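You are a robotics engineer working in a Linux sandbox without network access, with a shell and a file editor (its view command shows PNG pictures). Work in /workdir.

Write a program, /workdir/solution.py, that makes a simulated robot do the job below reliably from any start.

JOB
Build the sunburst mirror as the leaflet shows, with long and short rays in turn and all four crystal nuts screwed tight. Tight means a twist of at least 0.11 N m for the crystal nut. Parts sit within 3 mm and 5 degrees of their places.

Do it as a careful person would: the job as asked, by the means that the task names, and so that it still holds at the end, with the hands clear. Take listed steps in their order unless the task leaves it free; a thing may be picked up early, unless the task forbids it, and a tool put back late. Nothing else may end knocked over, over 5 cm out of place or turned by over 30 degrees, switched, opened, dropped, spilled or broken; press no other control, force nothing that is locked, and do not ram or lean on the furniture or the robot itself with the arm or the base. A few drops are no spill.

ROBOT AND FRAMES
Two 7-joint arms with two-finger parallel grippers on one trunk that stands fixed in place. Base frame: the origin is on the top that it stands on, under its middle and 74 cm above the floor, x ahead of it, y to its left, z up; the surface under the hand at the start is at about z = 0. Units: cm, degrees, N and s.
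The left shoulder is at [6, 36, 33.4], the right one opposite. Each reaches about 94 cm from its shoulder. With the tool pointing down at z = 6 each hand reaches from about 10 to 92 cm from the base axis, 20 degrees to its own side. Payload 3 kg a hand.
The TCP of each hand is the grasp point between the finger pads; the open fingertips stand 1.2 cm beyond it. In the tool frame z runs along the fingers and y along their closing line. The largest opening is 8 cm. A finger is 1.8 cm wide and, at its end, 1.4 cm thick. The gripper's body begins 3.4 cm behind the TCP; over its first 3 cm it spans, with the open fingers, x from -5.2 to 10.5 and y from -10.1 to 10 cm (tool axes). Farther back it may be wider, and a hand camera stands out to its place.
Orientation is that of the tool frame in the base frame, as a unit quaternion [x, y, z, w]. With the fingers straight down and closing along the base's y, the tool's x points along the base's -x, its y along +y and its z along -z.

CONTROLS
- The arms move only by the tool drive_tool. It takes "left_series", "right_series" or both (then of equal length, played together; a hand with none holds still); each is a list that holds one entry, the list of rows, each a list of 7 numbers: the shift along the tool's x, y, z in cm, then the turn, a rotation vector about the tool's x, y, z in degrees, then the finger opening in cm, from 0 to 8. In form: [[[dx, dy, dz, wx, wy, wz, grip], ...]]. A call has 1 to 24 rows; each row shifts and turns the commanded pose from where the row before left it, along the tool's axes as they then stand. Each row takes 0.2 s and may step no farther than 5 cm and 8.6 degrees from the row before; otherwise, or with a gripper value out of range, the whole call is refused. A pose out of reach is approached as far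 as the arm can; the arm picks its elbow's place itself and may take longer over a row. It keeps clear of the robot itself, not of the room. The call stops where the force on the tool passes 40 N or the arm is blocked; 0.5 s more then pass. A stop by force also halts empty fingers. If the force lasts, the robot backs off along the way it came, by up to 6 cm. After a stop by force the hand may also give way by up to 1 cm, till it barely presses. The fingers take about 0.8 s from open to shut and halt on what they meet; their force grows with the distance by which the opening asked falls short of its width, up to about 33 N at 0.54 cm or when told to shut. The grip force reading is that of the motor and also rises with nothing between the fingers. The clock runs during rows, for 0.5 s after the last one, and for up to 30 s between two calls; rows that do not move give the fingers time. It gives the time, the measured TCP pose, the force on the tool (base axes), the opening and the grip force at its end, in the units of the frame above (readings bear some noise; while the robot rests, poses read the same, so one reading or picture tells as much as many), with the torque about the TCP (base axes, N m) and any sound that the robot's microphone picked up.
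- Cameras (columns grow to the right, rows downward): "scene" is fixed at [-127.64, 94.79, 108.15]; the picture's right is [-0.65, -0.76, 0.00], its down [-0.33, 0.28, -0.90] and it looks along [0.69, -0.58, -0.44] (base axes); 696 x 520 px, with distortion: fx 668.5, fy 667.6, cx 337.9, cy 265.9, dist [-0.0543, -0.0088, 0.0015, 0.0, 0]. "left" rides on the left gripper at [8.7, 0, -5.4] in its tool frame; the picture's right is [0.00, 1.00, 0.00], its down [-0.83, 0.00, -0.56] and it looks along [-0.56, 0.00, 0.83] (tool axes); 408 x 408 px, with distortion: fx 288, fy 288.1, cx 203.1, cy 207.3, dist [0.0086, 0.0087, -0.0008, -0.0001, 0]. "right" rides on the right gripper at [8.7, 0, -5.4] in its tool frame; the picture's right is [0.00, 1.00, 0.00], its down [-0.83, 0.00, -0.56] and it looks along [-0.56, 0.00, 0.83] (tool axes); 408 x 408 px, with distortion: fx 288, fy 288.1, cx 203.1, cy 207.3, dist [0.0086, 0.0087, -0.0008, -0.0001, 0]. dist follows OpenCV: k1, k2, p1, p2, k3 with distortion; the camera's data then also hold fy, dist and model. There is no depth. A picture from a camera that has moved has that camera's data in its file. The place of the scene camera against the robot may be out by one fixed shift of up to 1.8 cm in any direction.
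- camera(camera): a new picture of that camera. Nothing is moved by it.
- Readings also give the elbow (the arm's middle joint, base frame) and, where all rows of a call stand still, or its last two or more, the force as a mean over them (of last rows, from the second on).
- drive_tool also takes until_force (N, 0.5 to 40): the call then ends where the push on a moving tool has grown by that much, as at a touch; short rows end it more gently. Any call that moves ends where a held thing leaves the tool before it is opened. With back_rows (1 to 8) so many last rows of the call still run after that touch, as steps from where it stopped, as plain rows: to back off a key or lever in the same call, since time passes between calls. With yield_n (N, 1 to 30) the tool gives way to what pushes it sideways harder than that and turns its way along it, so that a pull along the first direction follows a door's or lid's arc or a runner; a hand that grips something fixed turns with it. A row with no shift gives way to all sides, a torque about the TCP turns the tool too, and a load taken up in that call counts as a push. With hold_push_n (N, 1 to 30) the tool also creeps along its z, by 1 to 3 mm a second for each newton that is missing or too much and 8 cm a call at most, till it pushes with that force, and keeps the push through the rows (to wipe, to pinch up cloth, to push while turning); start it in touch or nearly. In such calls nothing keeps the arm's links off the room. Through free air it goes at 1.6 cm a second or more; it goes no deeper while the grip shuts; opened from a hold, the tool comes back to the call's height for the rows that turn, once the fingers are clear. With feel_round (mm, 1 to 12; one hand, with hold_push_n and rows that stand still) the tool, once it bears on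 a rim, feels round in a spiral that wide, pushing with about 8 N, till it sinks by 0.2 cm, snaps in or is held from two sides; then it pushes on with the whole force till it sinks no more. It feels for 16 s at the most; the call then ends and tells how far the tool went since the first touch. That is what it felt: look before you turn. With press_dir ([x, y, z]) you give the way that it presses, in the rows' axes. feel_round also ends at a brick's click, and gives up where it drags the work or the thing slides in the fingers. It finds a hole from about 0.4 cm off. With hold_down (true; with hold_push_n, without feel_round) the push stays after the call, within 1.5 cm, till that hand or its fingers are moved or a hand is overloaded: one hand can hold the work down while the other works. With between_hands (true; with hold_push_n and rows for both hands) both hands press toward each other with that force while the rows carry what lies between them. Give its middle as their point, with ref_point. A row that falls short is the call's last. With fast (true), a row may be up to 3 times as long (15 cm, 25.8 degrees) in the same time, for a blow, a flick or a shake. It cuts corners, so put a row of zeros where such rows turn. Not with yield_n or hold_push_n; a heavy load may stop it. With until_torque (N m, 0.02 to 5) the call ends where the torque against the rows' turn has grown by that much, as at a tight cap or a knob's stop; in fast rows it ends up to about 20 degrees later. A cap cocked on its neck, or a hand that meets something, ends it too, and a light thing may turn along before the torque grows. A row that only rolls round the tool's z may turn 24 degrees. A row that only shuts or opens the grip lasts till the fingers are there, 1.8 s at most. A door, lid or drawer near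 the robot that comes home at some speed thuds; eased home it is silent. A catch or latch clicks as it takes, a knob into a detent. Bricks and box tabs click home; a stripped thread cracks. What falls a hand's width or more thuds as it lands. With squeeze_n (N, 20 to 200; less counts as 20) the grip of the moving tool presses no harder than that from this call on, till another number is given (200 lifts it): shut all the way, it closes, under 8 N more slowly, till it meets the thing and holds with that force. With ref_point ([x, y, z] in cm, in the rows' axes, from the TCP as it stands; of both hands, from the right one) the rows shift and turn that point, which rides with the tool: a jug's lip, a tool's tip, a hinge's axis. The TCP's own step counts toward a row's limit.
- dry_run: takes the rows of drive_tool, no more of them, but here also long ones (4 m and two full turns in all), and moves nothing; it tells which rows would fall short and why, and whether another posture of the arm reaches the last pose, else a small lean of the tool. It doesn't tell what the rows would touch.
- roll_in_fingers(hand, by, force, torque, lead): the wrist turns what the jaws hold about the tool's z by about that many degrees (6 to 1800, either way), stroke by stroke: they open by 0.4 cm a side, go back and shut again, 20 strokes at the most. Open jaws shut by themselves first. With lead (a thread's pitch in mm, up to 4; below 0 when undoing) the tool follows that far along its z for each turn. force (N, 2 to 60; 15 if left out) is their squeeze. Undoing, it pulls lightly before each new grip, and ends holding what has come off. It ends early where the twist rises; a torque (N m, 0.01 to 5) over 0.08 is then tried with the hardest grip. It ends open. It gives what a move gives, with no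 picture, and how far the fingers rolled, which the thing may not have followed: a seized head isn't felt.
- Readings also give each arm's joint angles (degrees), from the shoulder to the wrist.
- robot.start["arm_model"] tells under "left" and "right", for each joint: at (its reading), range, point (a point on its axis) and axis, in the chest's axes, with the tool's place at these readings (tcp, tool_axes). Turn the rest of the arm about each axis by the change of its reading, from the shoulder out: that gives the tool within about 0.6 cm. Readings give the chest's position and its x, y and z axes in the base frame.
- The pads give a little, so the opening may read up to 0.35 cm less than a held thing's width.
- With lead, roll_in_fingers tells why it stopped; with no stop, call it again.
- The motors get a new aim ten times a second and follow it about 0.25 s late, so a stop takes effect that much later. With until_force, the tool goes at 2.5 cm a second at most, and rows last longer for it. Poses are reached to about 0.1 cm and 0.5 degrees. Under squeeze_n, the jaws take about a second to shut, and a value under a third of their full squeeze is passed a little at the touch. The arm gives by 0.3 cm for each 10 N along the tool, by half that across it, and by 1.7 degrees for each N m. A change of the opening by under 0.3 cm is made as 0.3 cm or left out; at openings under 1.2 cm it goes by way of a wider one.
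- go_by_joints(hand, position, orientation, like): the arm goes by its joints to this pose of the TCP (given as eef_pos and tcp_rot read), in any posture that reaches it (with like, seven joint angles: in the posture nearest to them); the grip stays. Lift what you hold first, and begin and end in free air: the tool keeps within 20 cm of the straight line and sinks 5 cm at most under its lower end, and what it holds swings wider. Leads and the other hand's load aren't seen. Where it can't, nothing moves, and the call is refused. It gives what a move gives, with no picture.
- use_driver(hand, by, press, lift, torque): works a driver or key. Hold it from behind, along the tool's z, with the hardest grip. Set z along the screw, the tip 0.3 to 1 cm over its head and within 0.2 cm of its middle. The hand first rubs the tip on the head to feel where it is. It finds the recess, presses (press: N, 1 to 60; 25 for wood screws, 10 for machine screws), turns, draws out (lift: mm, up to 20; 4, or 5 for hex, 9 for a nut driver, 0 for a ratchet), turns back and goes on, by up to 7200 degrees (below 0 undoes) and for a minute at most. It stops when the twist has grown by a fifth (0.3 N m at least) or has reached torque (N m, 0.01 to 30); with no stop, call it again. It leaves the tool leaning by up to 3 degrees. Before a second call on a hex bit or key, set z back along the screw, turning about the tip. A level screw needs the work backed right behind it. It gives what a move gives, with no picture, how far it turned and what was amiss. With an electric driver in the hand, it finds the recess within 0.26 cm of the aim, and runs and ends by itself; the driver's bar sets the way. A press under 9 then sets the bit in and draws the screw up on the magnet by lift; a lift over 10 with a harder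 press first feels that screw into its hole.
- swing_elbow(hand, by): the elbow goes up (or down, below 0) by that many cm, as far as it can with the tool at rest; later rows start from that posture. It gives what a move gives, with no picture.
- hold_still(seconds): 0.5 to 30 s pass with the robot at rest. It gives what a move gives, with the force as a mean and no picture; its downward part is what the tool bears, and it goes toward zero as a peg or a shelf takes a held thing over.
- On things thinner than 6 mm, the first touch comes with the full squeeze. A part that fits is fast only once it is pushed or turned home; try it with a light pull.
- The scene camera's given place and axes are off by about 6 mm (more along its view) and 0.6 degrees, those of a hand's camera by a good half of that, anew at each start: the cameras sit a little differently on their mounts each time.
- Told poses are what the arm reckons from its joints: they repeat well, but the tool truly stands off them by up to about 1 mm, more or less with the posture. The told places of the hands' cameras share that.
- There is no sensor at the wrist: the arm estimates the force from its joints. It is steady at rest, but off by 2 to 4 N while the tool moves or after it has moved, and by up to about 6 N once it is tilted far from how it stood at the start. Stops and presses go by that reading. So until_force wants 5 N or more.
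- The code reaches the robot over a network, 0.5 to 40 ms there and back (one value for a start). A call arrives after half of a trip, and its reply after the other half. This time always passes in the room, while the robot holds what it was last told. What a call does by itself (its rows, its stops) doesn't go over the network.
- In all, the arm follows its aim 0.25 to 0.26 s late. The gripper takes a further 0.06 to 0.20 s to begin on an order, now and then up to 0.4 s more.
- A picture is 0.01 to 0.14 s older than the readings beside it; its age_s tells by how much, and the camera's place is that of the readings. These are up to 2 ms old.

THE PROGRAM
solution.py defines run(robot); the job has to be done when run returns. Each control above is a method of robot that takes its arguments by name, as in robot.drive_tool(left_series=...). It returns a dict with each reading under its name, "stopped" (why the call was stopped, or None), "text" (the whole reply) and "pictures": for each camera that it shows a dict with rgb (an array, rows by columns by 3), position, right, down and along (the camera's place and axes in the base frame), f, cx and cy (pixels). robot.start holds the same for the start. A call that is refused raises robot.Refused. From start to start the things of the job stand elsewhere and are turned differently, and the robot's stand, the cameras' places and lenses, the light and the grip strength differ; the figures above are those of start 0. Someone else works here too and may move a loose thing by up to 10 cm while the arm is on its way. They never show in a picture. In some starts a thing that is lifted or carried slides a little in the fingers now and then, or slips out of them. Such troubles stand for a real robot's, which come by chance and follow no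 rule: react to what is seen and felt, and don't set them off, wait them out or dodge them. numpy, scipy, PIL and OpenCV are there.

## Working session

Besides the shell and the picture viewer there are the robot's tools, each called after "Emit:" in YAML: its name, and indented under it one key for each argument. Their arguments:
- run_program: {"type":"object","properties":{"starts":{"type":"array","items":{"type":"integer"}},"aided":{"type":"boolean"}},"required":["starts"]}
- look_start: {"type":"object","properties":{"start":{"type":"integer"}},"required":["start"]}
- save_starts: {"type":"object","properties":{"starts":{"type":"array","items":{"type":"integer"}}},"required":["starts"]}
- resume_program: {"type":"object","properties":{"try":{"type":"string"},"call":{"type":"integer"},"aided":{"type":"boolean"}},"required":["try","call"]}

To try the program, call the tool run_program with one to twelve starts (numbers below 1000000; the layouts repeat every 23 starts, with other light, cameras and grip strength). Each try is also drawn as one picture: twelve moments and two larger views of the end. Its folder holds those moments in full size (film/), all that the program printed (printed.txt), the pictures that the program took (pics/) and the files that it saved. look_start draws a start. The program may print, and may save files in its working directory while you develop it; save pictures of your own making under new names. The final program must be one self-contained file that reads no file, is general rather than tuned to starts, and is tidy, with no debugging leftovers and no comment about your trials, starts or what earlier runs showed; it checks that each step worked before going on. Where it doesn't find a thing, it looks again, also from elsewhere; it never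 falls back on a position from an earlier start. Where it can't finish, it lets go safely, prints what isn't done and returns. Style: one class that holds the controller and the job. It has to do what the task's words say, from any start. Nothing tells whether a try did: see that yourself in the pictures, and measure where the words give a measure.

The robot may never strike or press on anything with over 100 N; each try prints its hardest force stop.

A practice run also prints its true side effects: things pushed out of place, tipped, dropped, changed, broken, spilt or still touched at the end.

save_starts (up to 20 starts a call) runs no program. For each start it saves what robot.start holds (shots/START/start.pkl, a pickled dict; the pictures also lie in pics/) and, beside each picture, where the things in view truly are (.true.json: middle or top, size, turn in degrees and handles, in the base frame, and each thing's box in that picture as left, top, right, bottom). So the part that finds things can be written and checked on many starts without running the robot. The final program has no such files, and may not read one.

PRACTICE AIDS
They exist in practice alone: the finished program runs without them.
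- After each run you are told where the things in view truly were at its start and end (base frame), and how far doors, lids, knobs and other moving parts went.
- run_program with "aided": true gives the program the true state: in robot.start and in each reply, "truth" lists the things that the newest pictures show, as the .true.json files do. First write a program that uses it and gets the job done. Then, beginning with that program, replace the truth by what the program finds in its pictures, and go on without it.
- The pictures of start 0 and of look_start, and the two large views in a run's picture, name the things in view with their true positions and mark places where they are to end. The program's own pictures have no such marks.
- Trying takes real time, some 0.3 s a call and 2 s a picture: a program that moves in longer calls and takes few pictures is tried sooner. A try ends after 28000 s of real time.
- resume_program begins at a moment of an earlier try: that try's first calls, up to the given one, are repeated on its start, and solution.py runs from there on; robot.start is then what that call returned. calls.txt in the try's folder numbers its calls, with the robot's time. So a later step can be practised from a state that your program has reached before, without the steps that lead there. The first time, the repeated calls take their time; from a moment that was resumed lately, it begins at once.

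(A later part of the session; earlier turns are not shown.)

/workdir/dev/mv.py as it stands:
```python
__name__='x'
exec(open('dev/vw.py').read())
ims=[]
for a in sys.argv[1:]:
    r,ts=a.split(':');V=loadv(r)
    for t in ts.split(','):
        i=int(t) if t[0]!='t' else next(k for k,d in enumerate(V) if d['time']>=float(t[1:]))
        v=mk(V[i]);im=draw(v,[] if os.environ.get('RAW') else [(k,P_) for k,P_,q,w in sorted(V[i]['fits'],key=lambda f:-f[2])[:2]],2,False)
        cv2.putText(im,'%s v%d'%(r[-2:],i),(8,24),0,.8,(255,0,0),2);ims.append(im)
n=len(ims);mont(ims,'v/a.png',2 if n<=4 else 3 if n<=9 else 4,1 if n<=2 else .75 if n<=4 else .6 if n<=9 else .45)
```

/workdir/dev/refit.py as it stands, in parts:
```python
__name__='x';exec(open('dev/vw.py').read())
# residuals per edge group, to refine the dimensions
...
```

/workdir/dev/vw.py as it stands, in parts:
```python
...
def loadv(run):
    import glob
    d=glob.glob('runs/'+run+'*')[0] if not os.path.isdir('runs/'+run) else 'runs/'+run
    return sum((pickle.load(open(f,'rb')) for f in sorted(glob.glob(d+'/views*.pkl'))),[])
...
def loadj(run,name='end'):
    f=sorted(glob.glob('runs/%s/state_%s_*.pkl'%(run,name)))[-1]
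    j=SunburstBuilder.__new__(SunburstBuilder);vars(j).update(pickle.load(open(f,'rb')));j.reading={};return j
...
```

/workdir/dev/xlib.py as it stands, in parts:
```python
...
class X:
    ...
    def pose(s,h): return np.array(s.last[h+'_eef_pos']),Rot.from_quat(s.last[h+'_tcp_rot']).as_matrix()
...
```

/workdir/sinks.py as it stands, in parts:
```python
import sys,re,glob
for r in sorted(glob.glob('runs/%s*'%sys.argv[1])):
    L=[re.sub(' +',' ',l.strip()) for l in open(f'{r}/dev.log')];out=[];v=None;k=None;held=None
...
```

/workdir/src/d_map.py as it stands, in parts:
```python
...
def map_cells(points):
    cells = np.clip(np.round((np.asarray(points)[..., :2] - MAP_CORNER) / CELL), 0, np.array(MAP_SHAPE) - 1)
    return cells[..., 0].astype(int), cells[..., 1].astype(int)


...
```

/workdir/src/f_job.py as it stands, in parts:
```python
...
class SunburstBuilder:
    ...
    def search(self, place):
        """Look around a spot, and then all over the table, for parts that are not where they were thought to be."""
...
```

Emit:
run_program:
  starts: [111,106,108,131,114,116,121,122,124,126,128,135]
  aided: true

```text
start 111: the program ran to its end; ended at 1713 s after 1317 calls; force stops 0; side effects: none; picture: runs/027_start111/film.png
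truly, at the start (base frame, cm): backing disc middle [29.0, -29.0, 1.7], turned -100.0 degrees; long gold ray middle [10.0, -15.1, 0.6], turned 62.0 degrees; short silver ray middle [22.1, -10.1, 0.6], turned 116.0 degrees; long gold ray middle [28.6, -6.8, 0.6], turned 86.0 degrees; short silver ray middle [32.2, -9.1, 0.6], turned 90.0 degrees; long gold ray middle [36.9, -7.3, 0.6], turned 83.0 degrees; short silver ray middle [42.2, -6.2, 0.6], turned 110.0 degrees; long gold ray middle [12.7, -52.2, 0.6], turned -96.0 degrees; short silver ray middle [23.6, -58.6, 0.6], turned -95.0 degrees; long gold ray middle [19.1, -51.4, 0.6], turned -85.0 degrees; short silver ray middle [31.3, -62.0, 0.6], turned -102.0 degrees; long gold ray middle [27.1, -53.6, 0.6], turned -91.0 degrees; short silver ray middle [37.7, -50.3, 0.6], turned -59.0 degrees; gold-rimmed mirror middle [41.6, -73.7, 0.8], turned -84.0 degrees; copper bezel middle [33.3, 12.0, 0.8], turned -123.0 degrees; crystal nut middle [12.1, -64.6, 1.6], turned -72.0 degrees
truly, at the end (base frame, cm): backing disc middle [29.0, -29.0, 1.7], turned -100.0 degrees; long gold ray middle [10.0, -15.1, 0.6], turned 62.0 degrees; short silver ray middle [22.1, -10.1, 0.6], turned 116.0 degrees; long gold ray middle [28.6, -6.8, 0.6], turned 86.0 degrees; short silver ray middle [32.2, -9.1, 0.6], turned 90.0 degrees; long gold ray middle [36.9, -7.3, 0.6], turned 83.0 degrees; short silver ray middle [42.2, -6.2, 0.6], turned 110.0 degrees; short silver ray middle [23.6, -58.6, 0.6], turned -95.0 degrees; short silver ray middle [31.3, -62.0, 0.6], turned -102.0 degrees; long gold ray middle [27.1, -53.6, 0.6], turned -91.0 degrees; short silver ray middle [37.7, -50.3, 0.6], turned -59.0 degrees; gold-rimmed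 mirror middle [41.6, -73.7, 0.8], turned -84.0 degrees; copper bezel middle [33.3, 12.0, 0.8], turned -123.0 degrees; crystal nut middle [41.4, -49.0, 1.6], turned -153.0 degrees; crystal nut middle [30.4, -72.1, 1.6], turned -94.0 degrees; sunburst leaflet middle [58.7, -33.4, 13.3], turned -82.0 degrees
MODE table
t 1713.1 fitted 0 cpu 185

start 106: the program ran to its end; ended at 2000 s after 1619 calls; force stops 0; side effects: none; picture: runs/027_start106/film.png
truly, at the start (base frame, cm): backing disc middle [28.0, -36.4, 1.7], turned -123.0 degrees; long gold ray middle [8.9, -10.6, 0.6], turned 88.0 degrees; long gold ray middle [15.5, -8.6, 0.6], turned 120.0 degrees; long gold ray middle [49.3, -13.2, 0.6], turned 116.0 degrees; short silver ray middle [38.6, -11.5, 0.6], turned 89.0 degrees; long gold ray middle [15.1, -61.2, 0.6], turned -71.0 degrees; short silver ray middle [21.8, -58.4, 0.6], turned -76.0 degrees; long gold ray middle [27.7, -58.0, 0.6], turned -89.0 degrees; short silver ray middle [32.7, -57.4, 0.6], turned -88.0 degrees; long gold ray middle [36.8, -60.7, 0.6], turned -95.0 degrees; short silver ray middle [42.8, -61.5, 0.6], turned -103.0 degrees; gold-rimmed mirror middle [37.7, -77.8, 0.8], turned -120.0 degrees; copper bezel middle [28.3, 13.7, 0.8], turned -60.0 degrees; crystal nut middle [13.2, -71.9, 1.6], turned -106.0 degrees; crystal nut middle [20.3, -72.0, 1.6], turned -108.0 degrees; crystal nut middle [26.5, -68.7, 1.6], turned -92.0 degrees
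truly, at the end (base frame, cm): backing disc middle [28.0, -36.4, 1.7], turned -123.0 degrees; long gold ray middle [8.9, -10.6, 0.6], turned 88.0 degrees; long gold ray middle [15.6, -8.7, 0.6], turned 121.0 degrees; long gold ray middle [49.5, -13.3, 0.6], turned 114.0 degrees; short silver ray middle [38.6, -11.5, 0.6], turned 89.0 degrees; long gold ray middle [15.1, -61.2, 0.6], turned -71.0 degrees; short silver ray middle [19.9, -53.1, 0.6], turned -77.0 degrees; long gold ray middle [27.4, -58.0, 0.6], turned -87.0 degrees; short silver ray middle [33.3, -57.4, 0.6], turned -95.0 degrees; long gold ray middle [36.8, -60.7, 0.6], turned -95.0 degrees; short silver ray middle [42.3, -61.3, 0.6], turned -112.0 degrees; gold-rimmed mirror middle [37.7, -77.8, 0.8], turned -120.0 degrees; copper bezel middle [28.4, 13.7, 0.8], turned -60.0 degrees; crystal nut middle [13.2, -71.9, 1.6], turned -106.0 degrees; crystal nut middle [20.3, -72.0, 1.6], turned -108.0 degrees; crystal nut middle [23.3, 7.1, 1.6], turned 169.0 degrees
MODE table
t 1999.6 fitted 0 cpu 292

start 108: the program ran to its end; ended at 1847 s after 1432 calls; force stops 0; side effects: none; picture: runs/027_start108/film.png
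truly, at the start (base frame, cm): backing disc middle [31.3, 19.6, 1.7], turned -78.0 degrees; long gold ray middle [12.3, 47.5, 0.6], turned 117.0 degrees; short silver ray middle [20.2, 48.7, 0.6], turned 112.0 degrees; long gold ray middle [28.0, 47.3, 0.6], turned 83.0 degrees; short silver ray middle [35.0, 38.5, 0.6], turned 94.0 degrees; long gold ray middle [36.5, 50.7, 0.6], turned 94.0 degrees; short silver ray middle [41.7, 50.9, 0.6], turned 102.0 degrees; long gold ray middle [18.6, -0.2, 0.6], turned -85.0 degrees; short silver ray middle [23.8, -2.4, 0.6], turned -89.0 degrees; long gold ray middle [27.4, -3.7, 0.6], turned -86.0 degrees; short silver ray middle [31.4, -6.0, 0.6], turned -86.0 degrees; long gold ray middle [37.5, -6.6, 0.6], turned -92.0 degrees; short silver ray middle [43.9, -5.8, 0.6], turned -88.0 degrees; gold-rimmed mirror middle [39.8, -20.9, 0.8], turned -94.0 degrees; crystal nut middle [15.7, -9.8, 1.6], turned -89.0 degrees; crystal nut middle [11.8, -21.5, 1.6], turned -119.0 degrees
truly, at the end (base frame, cm): backing disc middle [31.3, 19.6, 1.7], turned -78.0 degrees; long gold ray middle [12.3, 47.5, 0.6], turned 117.0 degrees; short silver ray middle [20.2, 48.7, 0.6], turned 112.0 degrees; long gold ray middle [28.0, 47.3, 0.6], turned 83.0 degrees; short silver ray middle [35.0, 38.5, 0.6], turned 94.0 degrees; long gold ray middle [36.5, 50.7, 0.6], turned 94.0 degrees; short silver ray middle [41.6, 50.8, 0.6], turned 100.0 degrees; long gold ray middle [18.6, -0.2, 0.6], turned -85.0 degrees; short silver ray middle [23.8, -2.4, 0.6], turned -89.0 degrees; long gold ray middle [26.6, -3.6, 0.6], turned -94.0 degrees; short silver ray middle [31.6, -6.0, 0.6], turned -84.0 degrees; long gold ray middle [37.5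, -6.6, 0.6], turned -92.0 degrees; short silver ray middle [43.9, -5.8, 0.6], turned -88.0 degrees; gold-rimmed mirror middle [39.8, -20.9, 0.8], turned -94.0 degrees; copper bezel middle [20.9, 66.0, 0.8], turned -71.0 degrees; crystal nut middle [23.7, 73.5, 1.5], turned -88.0 degrees
MODE table
t 1846.6 fitted 0 cpu 335

start 131: the program ran to its end; ended at 1757 s after 1309 calls; force stops 0; side effects: none; picture: runs/027_start131/film.png
truly, at the start (base frame, cm): backing disc middle [31.3, 19.6, 1.7], turned -78.0 degrees; long gold ray middle [12.3, 47.5, 0.6], turned 117.0 degrees; short silver ray middle [20.2, 48.7, 0.6], turned 112.0 degrees; long gold ray middle [28.0, 47.3, 0.6], turned 83.0 degrees; short silver ray middle [35.0, 38.5, 0.6], turned 94.0 degrees; long gold ray middle [36.5, 50.7, 0.6], turned 94.0 degrees; short silver ray middle [41.7, 50.9, 0.6], turned 102.0 degrees; long gold ray middle [37.5, -6.6, 0.6], turned -92.0 degrees; short silver ray middle [43.9, -5.8, 0.6], turned -88.0 degrees; gold-rimmed mirror middle [39.8, -20.9, 0.8], turned -94.0 degrees; copper bezel middle [20.9, 66.0, 0.8], turned -71.0 degrees; crystal nut middle [15.7, -9.8, 1.6], turned -89.0 degrees; crystal nut middle [11.8, -21.5, 1.6], turned -119.0 degrees; crystal nut middle [14.5, -15.8, 1.6], turned -67.0 degrees; crystal nut middle [17.7, -20.6, 1.6], turned -61.0 degrees; sunburst leaflet middle [55.7, 22.6, 13.3], turned -87.0 degrees
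truly, at the end (base frame, cm): backing disc middle [31.3, 19.6, 1.7], turned -78.0 degrees; long gold ray middle [12.3, 47.5, 0.6], turned 117.0 degrees; short silver ray middle [20.2, 48.7, 0.6], turned 112.0 degrees; long gold ray middle [28.0, 47.3, 0.6], turned 83.0 degrees; short silver ray middle [35.0, 38.5, 0.6], turned 94.0 degrees; long gold ray middle [36.5, 50.7, 0.6], turned 94.0 degrees; short silver ray middle [41.7, 50.9, 0.6], turned 102.0 degrees; long gold ray middle [18.6, -0.2, 0.6], turned -85.0 degrees; short silver ray middle [23.8, -2.4, 0.6], turned -89.0 degrees; long gold ray middle [27.4, -3.7, 0.6], turned -86.0 degrees; short silver ray middle [31.3, -5.9, 0.6], turned -87.0 degrees; long gold ray middle [37.7, -6.6, 0.6], turned -90.0 degrees; short silver ray middle [43.9, -5.8, 0.6], turned -88.0 degrees; gold-rimmed mirror middle [39.8, -20.9, 0.8], turned -94.0 degrees; copper bezel middle [20.9, 66.0, 0.8], turned -71.0 degrees; crystal nut middle [43.3, 63.2, 1.6], turned 30.0 degrees
MODE table
t 1757.1 fitted 0 cpu 211

start 114: the program ran to its end; ended at 1950 s after 1495 calls; force stops 1, the hardest at 40 N; side effects: none; picture: runs/027_start114/film.png
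truly, at the start (base frame, cm): backing disc middle [30.3, -30.4, 1.7], turned -64.0 degrees; long gold ray middle [7.9, -15.0, 0.6], turned 82.0 degrees; short silver ray middle [15.8, -8.0, 0.6], turned 91.0 degrees; long gold ray middle [27.2, -8.6, 0.6], turned 88.0 degrees; short silver ray middle [31.3, -8.3, 0.6], turned 91.0 degrees; long gold ray middle [36.3, -7.4, 0.6], turned 89.0 degrees; short silver ray middle [39.8, -9.1, 0.6], turned 87.0 degrees; long gold ray middle [15.7, -60.2, 0.6], turned -93.0 degrees; short silver ray middle [22.7, -52.1, 0.6], turned -92.0 degrees; long gold ray middle [27.3, -58.8, 0.6], turned -99.0 degrees; short silver ray middle [32.2, -56.2, 0.6], turned -87.0 degrees; long gold ray middle [36.4, -58.9, 0.6], turned -82.0 degrees; short silver ray middle [41.8, -56.3, 0.6], turned -92.0 degrees; gold-rimmed mirror middle [46.1, -73.2, 0.8], turned -104.0 degrees; copper bezel middle [20.5, 9.4, 0.8], turned -69.0 degrees; crystal nut middle [20.1, -65.5, 1.6], turned -114.0 degrees
truly, at the end (base frame, cm): backing disc middle [47.5, 3.3, 1.7], turned -41.0 degrees; long gold ray middle [41.1, -4.4, 1.2], turned -128.0 degrees; short silver ray middle [41.0, 8.9, 1.2], turned 140.0 degrees; long gold ray middle [57.4, 1.5, 1.2], turned -11.0 degrees; short silver ray middle [55.7, 6.1, 1.2], turned 18.0 degrees; long gold ray middle [54.1, 10.9, 1.2], turned 49.0 degrees; short silver ray middle [49.3, 11.8, 1.2], turned 77.0 degrees; long gold ray middle [37.6, 5.2, 1.2], turned 169.0 degrees; short silver ray middle [39.5, 0.5, 1.2], turned -161.0 degrees; long gold ray middle [50.9, -6.2, 1.2], turned -70.0 degrees; short silver ray middle [54.0, -2.2, 1.2], turned -40.0 degrees; long gold ray middle [44.2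, 12.8, 1.2], turned 110.0 degrees; short silver ray middle [45.9, -5.0, 1.2], turned -101.0 degrees; gold-rimmed mirror middle [47.6, 3.1, 2.7], turned -55.0 degrees; copper bezel middle [47.7, 3.3, 3.0], turned 139.0 degrees; crystal nut middle [39.4, -22.5, 1.6], turned -65.0 degrees
MODE over
t 1950.2 fitted 14 cpu 189

start 116: the program ran to its end; ended at 2014 s after 1562 calls; force stops 0; side effects: none; picture: runs/027_start116/film.png
truly, at the start (base frame, cm): backing disc middle [25.9, -29.7, 1.7], turned -63.0 degrees; long gold ray middle [15.1, -6.4, 0.6], turned 68.0 degrees; short silver ray middle [21.9, -4.8, 0.6], turned 90.0 degrees; long gold ray middle [27.8, -8.6, 0.6], turned 92.0 degrees; short silver ray middle [31.6, -8.2, 0.6], turned 91.0 degrees; long gold ray middle [36.6, -7.0, 0.6], turned 99.0 degrees; short silver ray middle [41.6, -9.5, 0.6], turned 89.0 degrees; long gold ray middle [12.9, -59.6, 0.6], turned -94.0 degrees; short silver ray middle [23.3, -51.6, 0.6], turned -92.0 degrees; long gold ray middle [28.1, -60.5, 0.6], turned -99.0 degrees; short silver ray middle [32.6, -53.7, 0.6], turned -90.0 degrees; long gold ray middle [36.3, -61.5, 0.6], turned -95.0 degrees; short silver ray middle [41.8, -58.9, 0.6], turned -83.0 degrees; gold-rimmed mirror middle [46.6, -73.9, 0.8], turned -80.0 degrees; copper bezel middle [30.5, 13.7, 0.8], turned -113.0 degrees; crystal nut middle [19.0, -60.0, 1.6], turned -122.0 degrees
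truly, at the end (base frame, cm): backing disc middle [46.0, 4.8, 1.7], turned -44.0 degrees; long gold ray middle [36.2, 7.3, 1.2], turned 166.0 degrees; short silver ray middle [39.9, 10.8, 1.2], turned 135.0 degrees; long gold ray middle [53.0, 12.0, 1.2], turned 46.0 degrees; short silver ray middle [48.1, 13.1, 1.2], turned 76.0 degrees; long gold ray middle [55.7, 2.3, 1.2], turned -14.0 degrees; short silver ray middle [54.2, 7.1, 1.2], turned 15.0 degrees; long gold ray middle [39.0, -2.3, 1.2], turned -134.0 degrees; short silver ray middle [37.8, 2.5, 1.2], turned -164.0 degrees; long gold ray middle [48.7, -4.8, 1.2], turned -74.0 degrees; short silver ray middle [52.1, -1.1, 1.2], turned -45.0 degrees; long gold ray middle [43.4, 14.5, 1.2], turned 104.0 degrees; short silver ray middle [43.9, -3.5, 1.2], turned -105.0 degrees; gold-rimmed mirror middle [46.1, 4.8, 2.7], turned -37.0 degrees; copper bezel middle [46.0, 4.8, 3.0], turned -135.0 degrees; crystal nut middle [26.8, -80.4, 1.6], turned -91.0 degrees
MODE over
t 2014.3 fitted 14 cpu 217

start 121: the program ran to its end; ended at 2296 s after 1652 calls; force stops 0; side effects: none; picture: runs/027_start121/film.png
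truly, at the start (base frame, cm): backing disc middle [25.2, -33.5, 1.7], turned -76.0 degrees; long gold ray middle [15.5, -9.1, 0.6], turned 127.0 degrees; short silver ray middle [23.1, -12.2, 0.6], turned 86.0 degrees; long gold ray middle [27.7, -11.6, 0.6], turned 88.0 degrees; short silver ray middle [32.0, -10.6, 0.6], turned 93.0 degrees; long gold ray middle [37.0, -11.1, 0.6], turned 97.0 degrees; short silver ray middle [42.3, -4.7, 0.6], turned 103.0 degrees; long gold ray middle [7.8, -54.3, 0.6], turned -71.0 degrees; short silver ray middle [27.6, -57.1, 0.6], turned -71.0 degrees; long gold ray middle [16.2, -57.7, 0.6], turned -80.0 degrees; short silver ray middle [32.2, -56.9, 0.6], turned -90.0 degrees; long gold ray middle [35.9, -54.7, 0.6], turned -84.0 degrees; short silver ray middle [40.1, -52.7, 0.6], turned -98.0 degrees; gold-rimmed mirror middle [35.4, -74.4, 0.8], turned -97.0 degrees; copper bezel middle [41.8, 10.9, 0.8], turned -96.0 degrees; crystal nut middle [8.4, -70.4, 1.6], turned -63.0 degrees
truly, at the end (base frame, cm): backing disc middle [40.7, 5.1, 1.7], turned -36.0 degrees; long gold ray middle [30.7, 6.1, 1.2], turned 175.0 degrees; short silver ray middle [33.8, 10.1, 1.2], turned 144.0 degrees; long gold ray middle [50.7, 4.1, 1.2], turned -6.0 degrees; short silver ray middle [41.6, 13.7, 1.2], turned 84.0 degrees; long gold ray middle [46.5, 13.3, 1.2], turned 55.0 degrees; short silver ray middle [48.5, 8.7, 1.2], turned 24.0 degrees; long gold ray middle [34.6, -2.9, 1.2], turned -129.0 degrees; short silver ray middle [32.9, 1.7, 1.2], turned -156.0 degrees; long gold ray middle [36.4, 14.2, 1.2], turned 117.0 degrees; short silver ray middle [47.6, 0.1, 1.2], turned -36.0 degrees; long gold ray middle [44.8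, -4.0, 1.2], turned -66.0 degrees; short silver ray middle [39.8, -3.4, 1.2], turned -96.0 degrees; gold-rimmed mirror middle [40.7, 5.1, 2.7], turned -15.0 degrees; copper bezel middle [40.7, 5.1, 3.0], turned -126.0 degrees; crystal nut middle [8.4, -70.4, 1.6], turned -63.0 degrees
MODE over
t 2295.6 fitted 15 cpu 214

start 122: the program ran to its end; ended at 1950 s after 1540 calls; force stops 0; side effects: none; picture: runs/027_start122/film.png
truly, at the start (base frame, cm): backing disc middle [30.7, -29.1, 1.7], turned -108.0 degrees; long gold ray middle [7.9, -15.4, 0.6], turned 74.0 degrees; short silver ray middle [16.4, -9.5, 0.6], turned 67.0 degrees; long gold ray middle [28.3, -8.4, 0.6], turned 93.0 degrees; short silver ray middle [33.9, -10.2, 0.6], turned 95.0 degrees; long gold ray middle [37.8, -7.6, 0.6], turned 90.0 degrees; short silver ray middle [41.3, -9.5, 0.6], turned 88.0 degrees; long gold ray middle [16.5, -59.9, 0.6], turned -82.0 degrees; short silver ray middle [21.8, -56.7, 0.6], turned -85.0 degrees; long gold ray middle [27.7, -55.9, 0.6], turned -94.0 degrees; short silver ray middle [31.5, -53.5, 0.6], turned -92.0 degrees; long gold ray middle [37.3, -56.9, 0.6], turned -82.0 degrees; short silver ray middle [46.4, -58.6, 0.6], turned -93.0 degrees; gold-rimmed mirror middle [43.1, -74.4, 0.8], turned -116.0 degrees; copper bezel middle [35.8, 9.4, 0.8], turned -114.0 degrees; crystal nut middle [7.4, -60.4, 1.6], turned -108.0 degrees
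truly, at the end (base frame, cm): backing disc middle [36.2, 3.4, 1.7], turned -115.0 degrees; long gold ray middle [37.1, -6.6, 1.2], turned -85.0 degrees; short silver ray middle [41.1, -3.6, 1.2], turned -56.0 degrees; long gold ray middle [44.5, 9.1, 1.2], turned 35.0 degrees; short silver ray middle [39.9, 11.1, 1.2], turned 65.0 degrees; long gold ray middle [35.5, 13.4, 1.2], turned 94.0 degrees; short silver ray middle [31.4, 10.4, 1.2], turned 125.0 degrees; long gold ray middle [27.2, 7.7, 1.2], turned 154.0 degrees; short silver ray middle [32.6, -4.3, 1.2], turned -116.0 degrees; long gold ray middle [28.0, -2.3, 1.2], turned -145.0 degrees; short silver ray middle [27.7, 2.6, 1.2], turned -175.0 degrees; long gold ray middle [45.3, -0.9, 1.2], turned -25.0 degrees; short silver ray middle [44.7, 4.1, 1.2], turned 5.0 degrees; gold-rimmed mirror middle [36.3, 3.5, 2.7], turned -30.0 degrees; copper bezel middle [36.3, 3.3, 3.0], turned 154.0 degrees; crystal nut middle [7.4, -60.4, 1.6], turned -108.0 degrees
MODE over
t 1950.2 fitted 14 cpu 216

start 124: the program ran to its end; ended at 2268 s after 1772 calls; force stops 0; side effects: none; picture: runs/027_start124/film.png
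truly, at the start (base frame, cm): backing disc middle [25.0, -33.0, 1.7], turned -74.0 degrees; long gold ray middle [17.5, -11.2, 0.6], turned 76.0 degrees; short silver ray middle [23.2, -8.2, 0.6], turned 89.0 degrees; long gold ray middle [26.6, -11.9, 0.6], turned 88.0 degrees; short silver ray middle [30.3, -13.5, 0.6], turned 93.0 degrees; long gold ray middle [36.1, -4.2, 0.6], turned 97.0 degrees; short silver ray middle [41.0, -12.8, 0.6], turned 85.0 degrees; long gold ray middle [12.6, -56.5, 0.6], turned -53.0 degrees; short silver ray middle [21.2, -55.9, 0.6], turned -85.0 degrees; long gold ray middle [27.3, -60.9, 0.6], turned -90.0 degrees; short silver ray middle [30.9, -52.0, 0.6], turned -92.0 degrees; long gold ray middle [36.6, -53.9, 0.6], turned -100.0 degrees; short silver ray middle [41.8, -55.4, 0.6], turned -94.0 degrees; gold-rimmed mirror middle [38.2, -74.1, 0.8], turned -89.0 degrees; copper bezel middle [19.4, 10.8, 0.8], turned -81.0 degrees; crystal nut middle [16.1, -71.7, 1.6], turned -111.0 degrees
truly, at the end (base frame, cm): backing disc middle [26.7, 4.3, 1.7], turned -16.0 degrees; long gold ray middle [36.4, 6.8, 1.2], turned 14.0 degrees; short silver ray middle [32.9, 10.3, 1.2], turned 44.0 degrees; long gold ray middle [19.7, 11.5, 1.2], turned 134.0 degrees; short silver ray middle [24.7, 12.6, 1.2], turned 104.0 degrees; long gold ray middle [29.4, 14.0, 1.2], turned 75.0 degrees; short silver ray middle [20.5, -1.6, 1.2], turned -136.0 degrees; long gold ray middle [24.0, -5.4, 1.2], turned -105.0 degrees; short silver ray middle [18.5, 6.7, 1.2], turned 164.0 degrees; long gold ray middle [17.0, 1.9, 1.2], turned -166.0 degrees; short silver ray middle [28.7, -4.0, 1.2], turned -76.0 degrees; long gold ray middle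 [33.6, -2.9, 1.2], turned -46.0 degrees; short silver ray middle [34.9, 1.9, 1.2], turned -17.0 degrees; gold-rimmed mirror middle [26.8, 4.3, 2.7], turned 12.0 degrees; copper bezel middle [26.7, 4.3, 3.0], turned -106.0 degrees; crystal nut middle [39.2, 2.6, 1.5], turned -111.0 degrees
MODE over
t 2267.7 fitted 14 cpu 270

start 126: the program ran to its end; ended at 1919 s after 1382 calls; force stops 2, the hardest at 48 N; side effects: none; picture: runs/027_start126/film.png
truly, at the start (base frame, cm): backing disc middle [27.7, -45.3, 1.7], turned -112.0 degrees; long gold ray middle [11.0, -19.3, 0.6], turned 118.0 degrees; short silver ray middle [21.8, -17.9, 0.6], turned 89.0 degrees; long gold ray middle [28.6, -21.4, 0.6], turned 92.0 degrees; short silver ray middle [32.7, -19.1, 0.6], turned 95.0 degrees; long gold ray middle [36.9, -21.3, 0.6], turned 85.0 degrees; short silver ray middle [41.2, -21.1, 0.6], turned 88.0 degrees; long gold ray middle [9.0, -64.6, 0.6], turned -70.0 degrees; short silver ray middle [16.8, -65.5, 0.6], turned -75.0 degrees; long gold ray middle [26.8, -68.1, 0.6], turned -87.0 degrees; short silver ray middle [36.0, -66.0, 0.6], turned -105.0 degrees; long gold ray middle [44.9, -69.3, 0.6], turned -96.0 degrees; short silver ray middle [40.4, -65.7, 0.6], turned -87.0 degrees; gold-rimmed mirror middle [48.2, -83.6, 0.8], turned -103.0 degrees; copper bezel middle [28.6, 0.0, 0.8], turned -51.0 degrees; crystal nut middle [29.6, -80.3, 1.6], turned -58.0 degrees
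truly, at the end (base frame, cm): backing disc middle [27.5, 0.2, 1.7], turned -104.0 degrees; long gold ray middle [25.1, -9.5, 1.2], turned -104.0 degrees; short silver ray middle [33.5, 6.4, 1.2], turned 46.0 degrees; long gold ray middle [37.2, 3.1, 1.2], turned 16.0 degrees; short silver ray middle [25.2, 8.5, 1.2], turned 105.0 degrees; long gold ray middle [29.9, 10.0, 1.2], turned 77.0 degrees; short silver ray middle [21.5, -5.9, 1.2], turned -134.0 degrees; long gold ray middle [17.8, -2.5, 1.2], turned -164.0 degrees; short silver ray middle [19.1, 2.3, 1.2], turned 166.0 degrees; long gold ray middle [34.7, -6.7, 1.2], turned -44.0 degrees; short silver ray middle [29.9, -8.0, 1.2], turned -74.0 degrees; long gold ray middle [20.3, 7.3, 1.2], turned 136.0 degrees; short silver ray middle [35.8, -1.8, 1.2], turned -14.0 degrees; gold-rimmed mirror middle [27.5, 0.3, 2.7], turned 4.0 degrees; copper bezel middle [27.3, 0.4, 3.0], turned -104.0 degrees; crystal nut middle [37.6, -48.7, 1.6], turned -153.0 degrees
MODE over
t 1919.0 fitted 14 cpu 186

start 128: the program ran to its end; ended at 2063 s after 1577 calls; force stops 1, the hardest at 45 N; side effects: none; picture: runs/027_start128/film.png
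truly, at the start (base frame, cm): backing disc middle [30.9, -32.1, 1.7], turned -102.0 degrees; long gold ray middle [18.1, -6.8, 0.6], turned 71.0 degrees; long gold ray middle [26.8, -7.2, 0.6], turned 94.0 degrees; long gold ray middle [47.4, -11.8, 0.6], turned 98.0 degrees; short silver ray middle [38.1, -11.5, 0.6], turned 76.0 degrees; long gold ray middle [9.9, -56.2, 0.6], turned -69.0 degrees; short silver ray middle [22.7, -57.5, 0.6], turned -90.0 degrees; long gold ray middle [17.2, -54.3, 0.6], turned -108.0 degrees; short silver ray middle [32.5, -54.1, 0.6], turned -94.0 degrees; long gold ray middle [36.7, -57.6, 0.6], turned -92.0 degrees; short silver ray middle [41.9, -51.0, 0.6], turned -97.0 degrees; gold-rimmed mirror middle [35.3, -72.6, 0.8], turned -74.0 degrees; copper bezel middle [37.9, 11.9, 0.8], turned -125.0 degrees; crystal nut middle [27.1, -60.7, 1.6], turned -79.0 degrees; crystal nut middle [21.3, -73.5, 1.6], turned -104.0 degrees; crystal nut middle [16.6, -72.4, 1.6], turned -101.0 degrees
truly, at the end (base frame, cm): backing disc middle [38.5, -3.6, 1.7], turned -126.0 degrees; long gold ray middle [39.7, 6.3, 1.2], turned 83.0 degrees; short silver ray middle [30.0, -2.7, 1.2], turned 174.0 degrees; long gold ray middle [46.8, -9.4, 1.2], turned -34.0 degrees; short silver ray middle [43.6, 3.3, 1.2], turned 52.0 degrees; long gold ray middle [30.4, 2.5, 1.2], turned 142.0 degrees; short silver ray middle [35.1, 4.3, 1.2], turned 111.0 degrees; short silver ray middle [42.0, -11.5, 1.2], turned -67.0 degrees; long gold ray middle [37.4, -13.7, 1.2], turned -98.0 degrees; copper bezel middle [16.5, 13.7, 0.8], turned -72.0 degrees; crystal nut middle [18.9, 11.9, 1.0], turned 152.0 degrees; crystal nut middle [36.9, -49.7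, 1.6], turned -158.0 degrees; crystal nut middle [30.5, -1.2, 2.0], turned 125.0 degrees; crystal nut middle [15.4, -65.1, 1.6], turned -80.0 degrees; sunburst leaflet middle [58.3, -42.2, 13.3], turned -95.0 degrees
MODE over
t 2063.0 fitted 14 cpu 251

start 135: the program ran to its end; ended at 1982 s after 1399 calls; force stops 0; side effects: none; picture: runs/027_start135/film.png
truly, at the start (base frame, cm): backing disc middle [29.3, 24.9, 1.7], turned -75.0 degrees; long gold ray middle [16.1, 48.9, 0.6], turned 56.0 degrees; short silver ray middle [22.7, 54.2, 0.6], turned 84.0 degrees; long gold ray middle [26.8, 45.3, 0.6], turned 93.0 degrees; short silver ray middle [31.1, 54.6, 0.6], turned 98.0 degrees; long gold ray middle [36.7, 53.6, 0.6], turned 78.0 degrees; short silver ray middle [44.9, 43.9, 0.6], turned 68.0 degrees; short silver ray middle [22.8, 4.7, 0.6], turned -85.0 degrees; long gold ray middle [28.2, -0.6, 0.6], turned -97.0 degrees; short silver ray middle [32.8, 3.0, 0.6], turned -91.0 degrees; long gold ray middle [37.4, -0.5, 0.6], turned -91.0 degrees; short silver ray middle [41.8, 6.3, 0.6], turned -79.0 degrees; gold-rimmed mirror middle [48.2, -12.6, 0.8], turned -121.0 degrees; copper bezel middle [17.6, 70.1, 0.8], turned -108.0 degrees; crystal nut middle [18.1, -12.3, 1.6], turned -61.0 degrees; crystal nut middle [26.5, -20.7, 1.6], turned -66.0 degrees
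truly, at the end (base frame, cm): backing disc middle [43.0, 64.3, 1.7], turned -33.0 degrees; long gold ray middle [32.9, 64.8, 1.2], turned 177.0 degrees; short silver ray middle [50.6, 68.3, 1.2], turned 27.0 degrees; long gold ray middle [53.1, 63.9, 1.2], turned -3.0 degrees; short silver ray middle [43.5, 72.8, 1.2], turned 87.0 degrees; long gold ray middle [48.3, 73.0, 1.2], turned 60.0 degrees; short silver ray middle [35.4, 60.4, 1.2], turned -153.0 degrees; long gold ray middle [37.6, 55.9, 1.2], turned -123.0 degrees; short silver ray middle [42.6, 55.8, 1.2], turned -93.0 degrees; long gold ray middle [38.4, 73.3, 1.2], turned 117.0 degrees; short silver ray middle [35.9, 69.0, 1.2], turned 147.0 degrees; long gold ray middle [47.6, 55.4, 1.2], turned -63.0 degrees; short silver ray middle [50.2, 59.7, 1.2], turned -33.0 degrees; gold-rimmed mirror middle [43.2, 64.5, 2.7], turned -38.0 degrees; copper bezel middle [43.0, 64.4, 3.0], turned -124.0 degrees; crystal nut middle [43.5, 42.6, 1.6], turned 97.0 degrees
MODE over
t 1981.6 fitted 15 cpu 200
```

```bash
cd /workdir; for d in runs/027_*; do echo $d drops $(grep -c DROP $d/dev.log) rec $(grep -c RECOVERED $d/dev.log) "$(grep RECOVERED $d/dev.log | awk '{printf "%s ", $3}')" "$(grep FAILED $d/dev.log | sed -E 's/ +/ /g' | tr '\n' ';')"; done; ls runs/027_start128; grep -l Traceback runs/027_*/dev.log; grep -c "<rise False" runs/027_*/dev.log | grep -v :0
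```

```text
runs/027_start106 drops 11 rec 9 2 2 3 3 6 3 3 4 2  1364.7 FAILED a nut was not found;1992.7 FAILED a nut was not found;
runs/027_start108 drops 11 rec 9 3 5 6 2 2 5 2 5 2  1077.6 FAILED a nut was not found;1840.7 FAILED a nut was not found;
runs/027_start111 drops 18 rec 18 2 4 2 2 2 3 2 3 2 2 4 2 2 2 3 4 3 2  
runs/027_start114 drops 12 rec 11 0 1 3 6 2 2 4 2 6 2 3  1833.0 FAILED a lying nut lies where it can't be reached;
runs/027_start116 drops 8 rec 7 4 1 3 1 3 3 3  1884.6 FAILED a nut was not found;
runs/027_start121 drops 7 rec 6 3 2 1 1 5 3  2290.9 FAILED a nut was not found;
runs/027_start122 drops 7 rec 6 4 4 4 2 4 8  1718.9 FAILED a nut was not found;
runs/027_start124 drops 6 rec 4 2 5 6 2  1697.3 FAILED a nut was not found;2262.7 FAILED a nut was not found;
runs/027_start126 drops 8 rec 7 2 4 1 6 7 2 2  1681.8 FAILED there is no room to put down a nut;
runs/027_start128 drops 6 rec 4 4 9 7 5  1202.8 FAILED too many;1396.2 FAILED a lying nut lies where it can't be reached;
runs/027_start131 drops 18 rec 18 2 3 4 3 3 3 3 2 1 3 2 3 2 3 2 3 2 2  
runs/027_start135 drops 6 rec 5 2 3 4 2 4  1577.5 FAILED a nut was not found;
calls.txt
dev.log
film
film.png
pics
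printed.txt
solution.py
state_end_1310.pkl
state_last_1306.pkl
views00.pkl
views01.pkl
views02.pkl
views03.pkl
views04.pkl
views05.pkl
```

View /workdir/runs/027_start128/film.png

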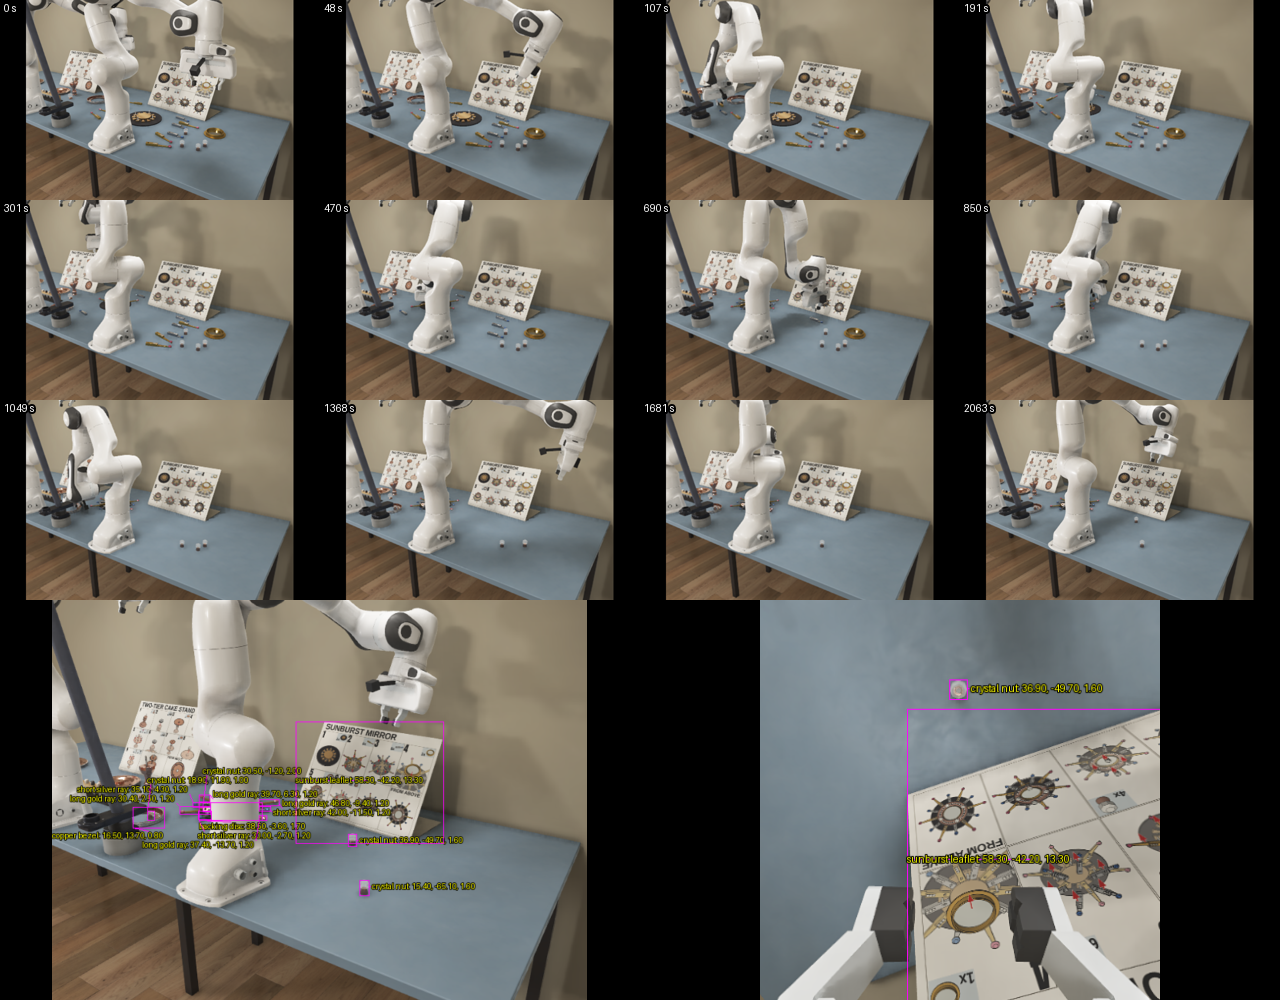

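```bash
cd /workdir && export OMP_NUM_THREADS=1 OPENBLAS_NUM_THREADS=1; cat > dev/drops.py <<'E'
"""drops.py RUNPREFIX [minsteps]: forced drops with the true place of the nut"""
__name__='x'
exec(open('dev/vw.py').read())
import re
for d in sorted(glob.glob('runs/%s*'%sys.argv[1])):
    r=d[5:];V=loadv(r);L=[re.sub(' +',' ',l.strip()) for l in open(d+'/dev.log')];j=loadj(r,'last')
    ev=[l for l in L if re.search('DROP|RECOVERED|FAILED',l)]
    for a,b in zip(ev,ev[1:]):
        if 'DROP' not in a: continue
        if 'RECOVERED' in b and int(b.split()[2])<int(sys.argv[2]): continue
        t=float(a.split()[0]);xy=np.array(list(map(float,re.search(r'\((.*?),(.*?),',a).groups())))
        idx=[i for i,v in enumerate(V) if v['time']>t][:3];e=V[idx[0]]
        known=[p.pose[:2,3] for p in e['loose'] if p.kind.endswith('nut')]+[(e['disc']@p.seat)[:2,3] for p in e['fitted'] if p.kind=='nut']
        c=[q for i in idx for q in (V[i]['truth'] or []) if q['name']=='crystal nut' and all(np.linalg.norm(q['centre'][:2]-k)>1.2 for k in known)]
        q=min(c,key=lambda q:np.linalg.norm(q['centre'][:2]-xy)) if c else None
        print(r[-3:],t,'v%d'%idx[0],xy,*( ['->',q['centre'],q['size'],'r%.1f'%np.linalg.norm(q['centre'][:2]-e['disc'][:2,3]),'g%d'%j.ground[map_cells(q['centre'])]] if q else ['unseen']),b[:46])
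E
python dev/drops.py 027 6
```

```text
106 439.1 v58 [39.95 10.65] -> [39.2, 2.8, 1.0] [2.2, 2.2, 3.1] r40.8 g0 610.1 RECOVERED 6 184 s
106 732.6 v100 [22.07  3.74] unseen 1364.7 FAILED a nut was not found
106 1637.2 v278 [ 46.34 -66.32] -> [23.3, 7.1, 1.6] [2.2, 2.2, 3.1] r43.7 g0 1992.7 FAILED a nut was not found
108 372.8 v54 [39.11 28.4 ] -> [36.6, 29.9, 1.0] [2.2, 2.2, 3.1] r11.6 g0 512.5 RECOVERED 6 144 s
108 803.5 v109 [24.78 79.55] -> [23.7, 73.5, 1.5] [2.2, 2.2, 3.1] r54.4 g0 1077.6 FAILED a nut was not found
108 1367.9 v206 [48.89 49.78] -> [23.7, 73.5, 1.5] [2.2, 2.2, 3.1] r54.4 g0 1840.7 FAILED a nut was not found
114 1032.9 v164 [53.77  1.99] -> [52.5, 2.0, 4.1] [2.2, 2.2, 3.1] r5.1 g0 1195.4 RECOVERED 6 167 s
114 1524.1 v225 [45.98  6.28] -> [48.3, 3.0, 3.2] [2.2, 2.2, 3.1] r0.8 g0 1653.8 RECOVERED 6 133 s
114 1736.0 v253 [49.28 11.27] -> [52.8, 12.8, 1.2] [2.2, 2.2, 3.1] r10.9 g2 1833.0 FAILED a lying nut lies where it can't 
116 1234.0 v183 [47.75 -1.84] unseen 1884.6 FAILED a nut was not found
121 1549.8 v195 [43.47  2.37] unseen 2290.9 FAILED a nut was not found
122 1355.2 v204 [38.53 -2.91] unseen 1718.9 FAILED a nut was not found
122 1753.2 v287 [37.27  7.17] -> [38.1, 3.1, 3.2] [2.2, 2.2, 3.1] r1.8 g0 1944.3 RECOVERED 8 204 s
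124 1124.2 v178 [33.63 -0.29] -> [44.3, -4.3, 1.0] [2.2, 2.2, 3.1] r19.6 g0 1266.8 RECOVERED 6 148 s
124 1275.0 v197 [20.86  6.64] unseen 1697.3 FAILED a nut was not found
124 1803.4 v297 [34.95  5.55] -> [38.2, 2.8, 1.2] [2.2, 2.2, 3.1] r11.7 g0 2262.7 FAILED a nut was not found
126 1199.1 v167 [33.06 10.38] unseen 1388.5 RECOVERED 6 193 s
126 1398.0 v188 [35.59  5.87] unseen 1573.8 RECOVERED 7 185 s
126 1582.8 v211 [30.75 10.43] unseen 1681.8 FAILED there is no room to put down a n
128 905.6 v145 [43.76 -6.54] -> [41.4, -8.9, 3.6] [2.2, 2.2, 3.1] r6.0 g0 1202.8 FAILED too many
128 1237.1 v187 [32.53 -4.73] -> [18.9, 11.9, 1.0] [2.2, 2.2, 3.1] r24.9 g2 1396.2 FAILED a lying nut lies where it can't 
128 1428.5 v218 [34.28  1.88] -> [18.9, 11.9, 1.0] [2.2, 2.2, 3.1] r25.0 g2 1650.6 RECOVERED 9 234 s
128 1656.8 v251 [35.5  -8.33] -> [18.9, 11.9, 1.0] [2.2, 2.2, 3.1] r25.1 g2 1898.1 RECOVERED 7 248 s
135 1192.8 v159 [37.72 68.14] unseen 1577.5 FAILED a nut was not found
```

```bash
cd /workdir && export OMP_NUM_THREADS=1 OPENBLAS_NUM_THREADS=1; RAW=1 python dev/mv.py 027_start106:100,278 027_start108:110,206 027_start114:253 027_start116:183 027_start121:195 027_start122:204 027_start124:197,297 027_start128:145 027_start135:159
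```

```text
(no output)
```

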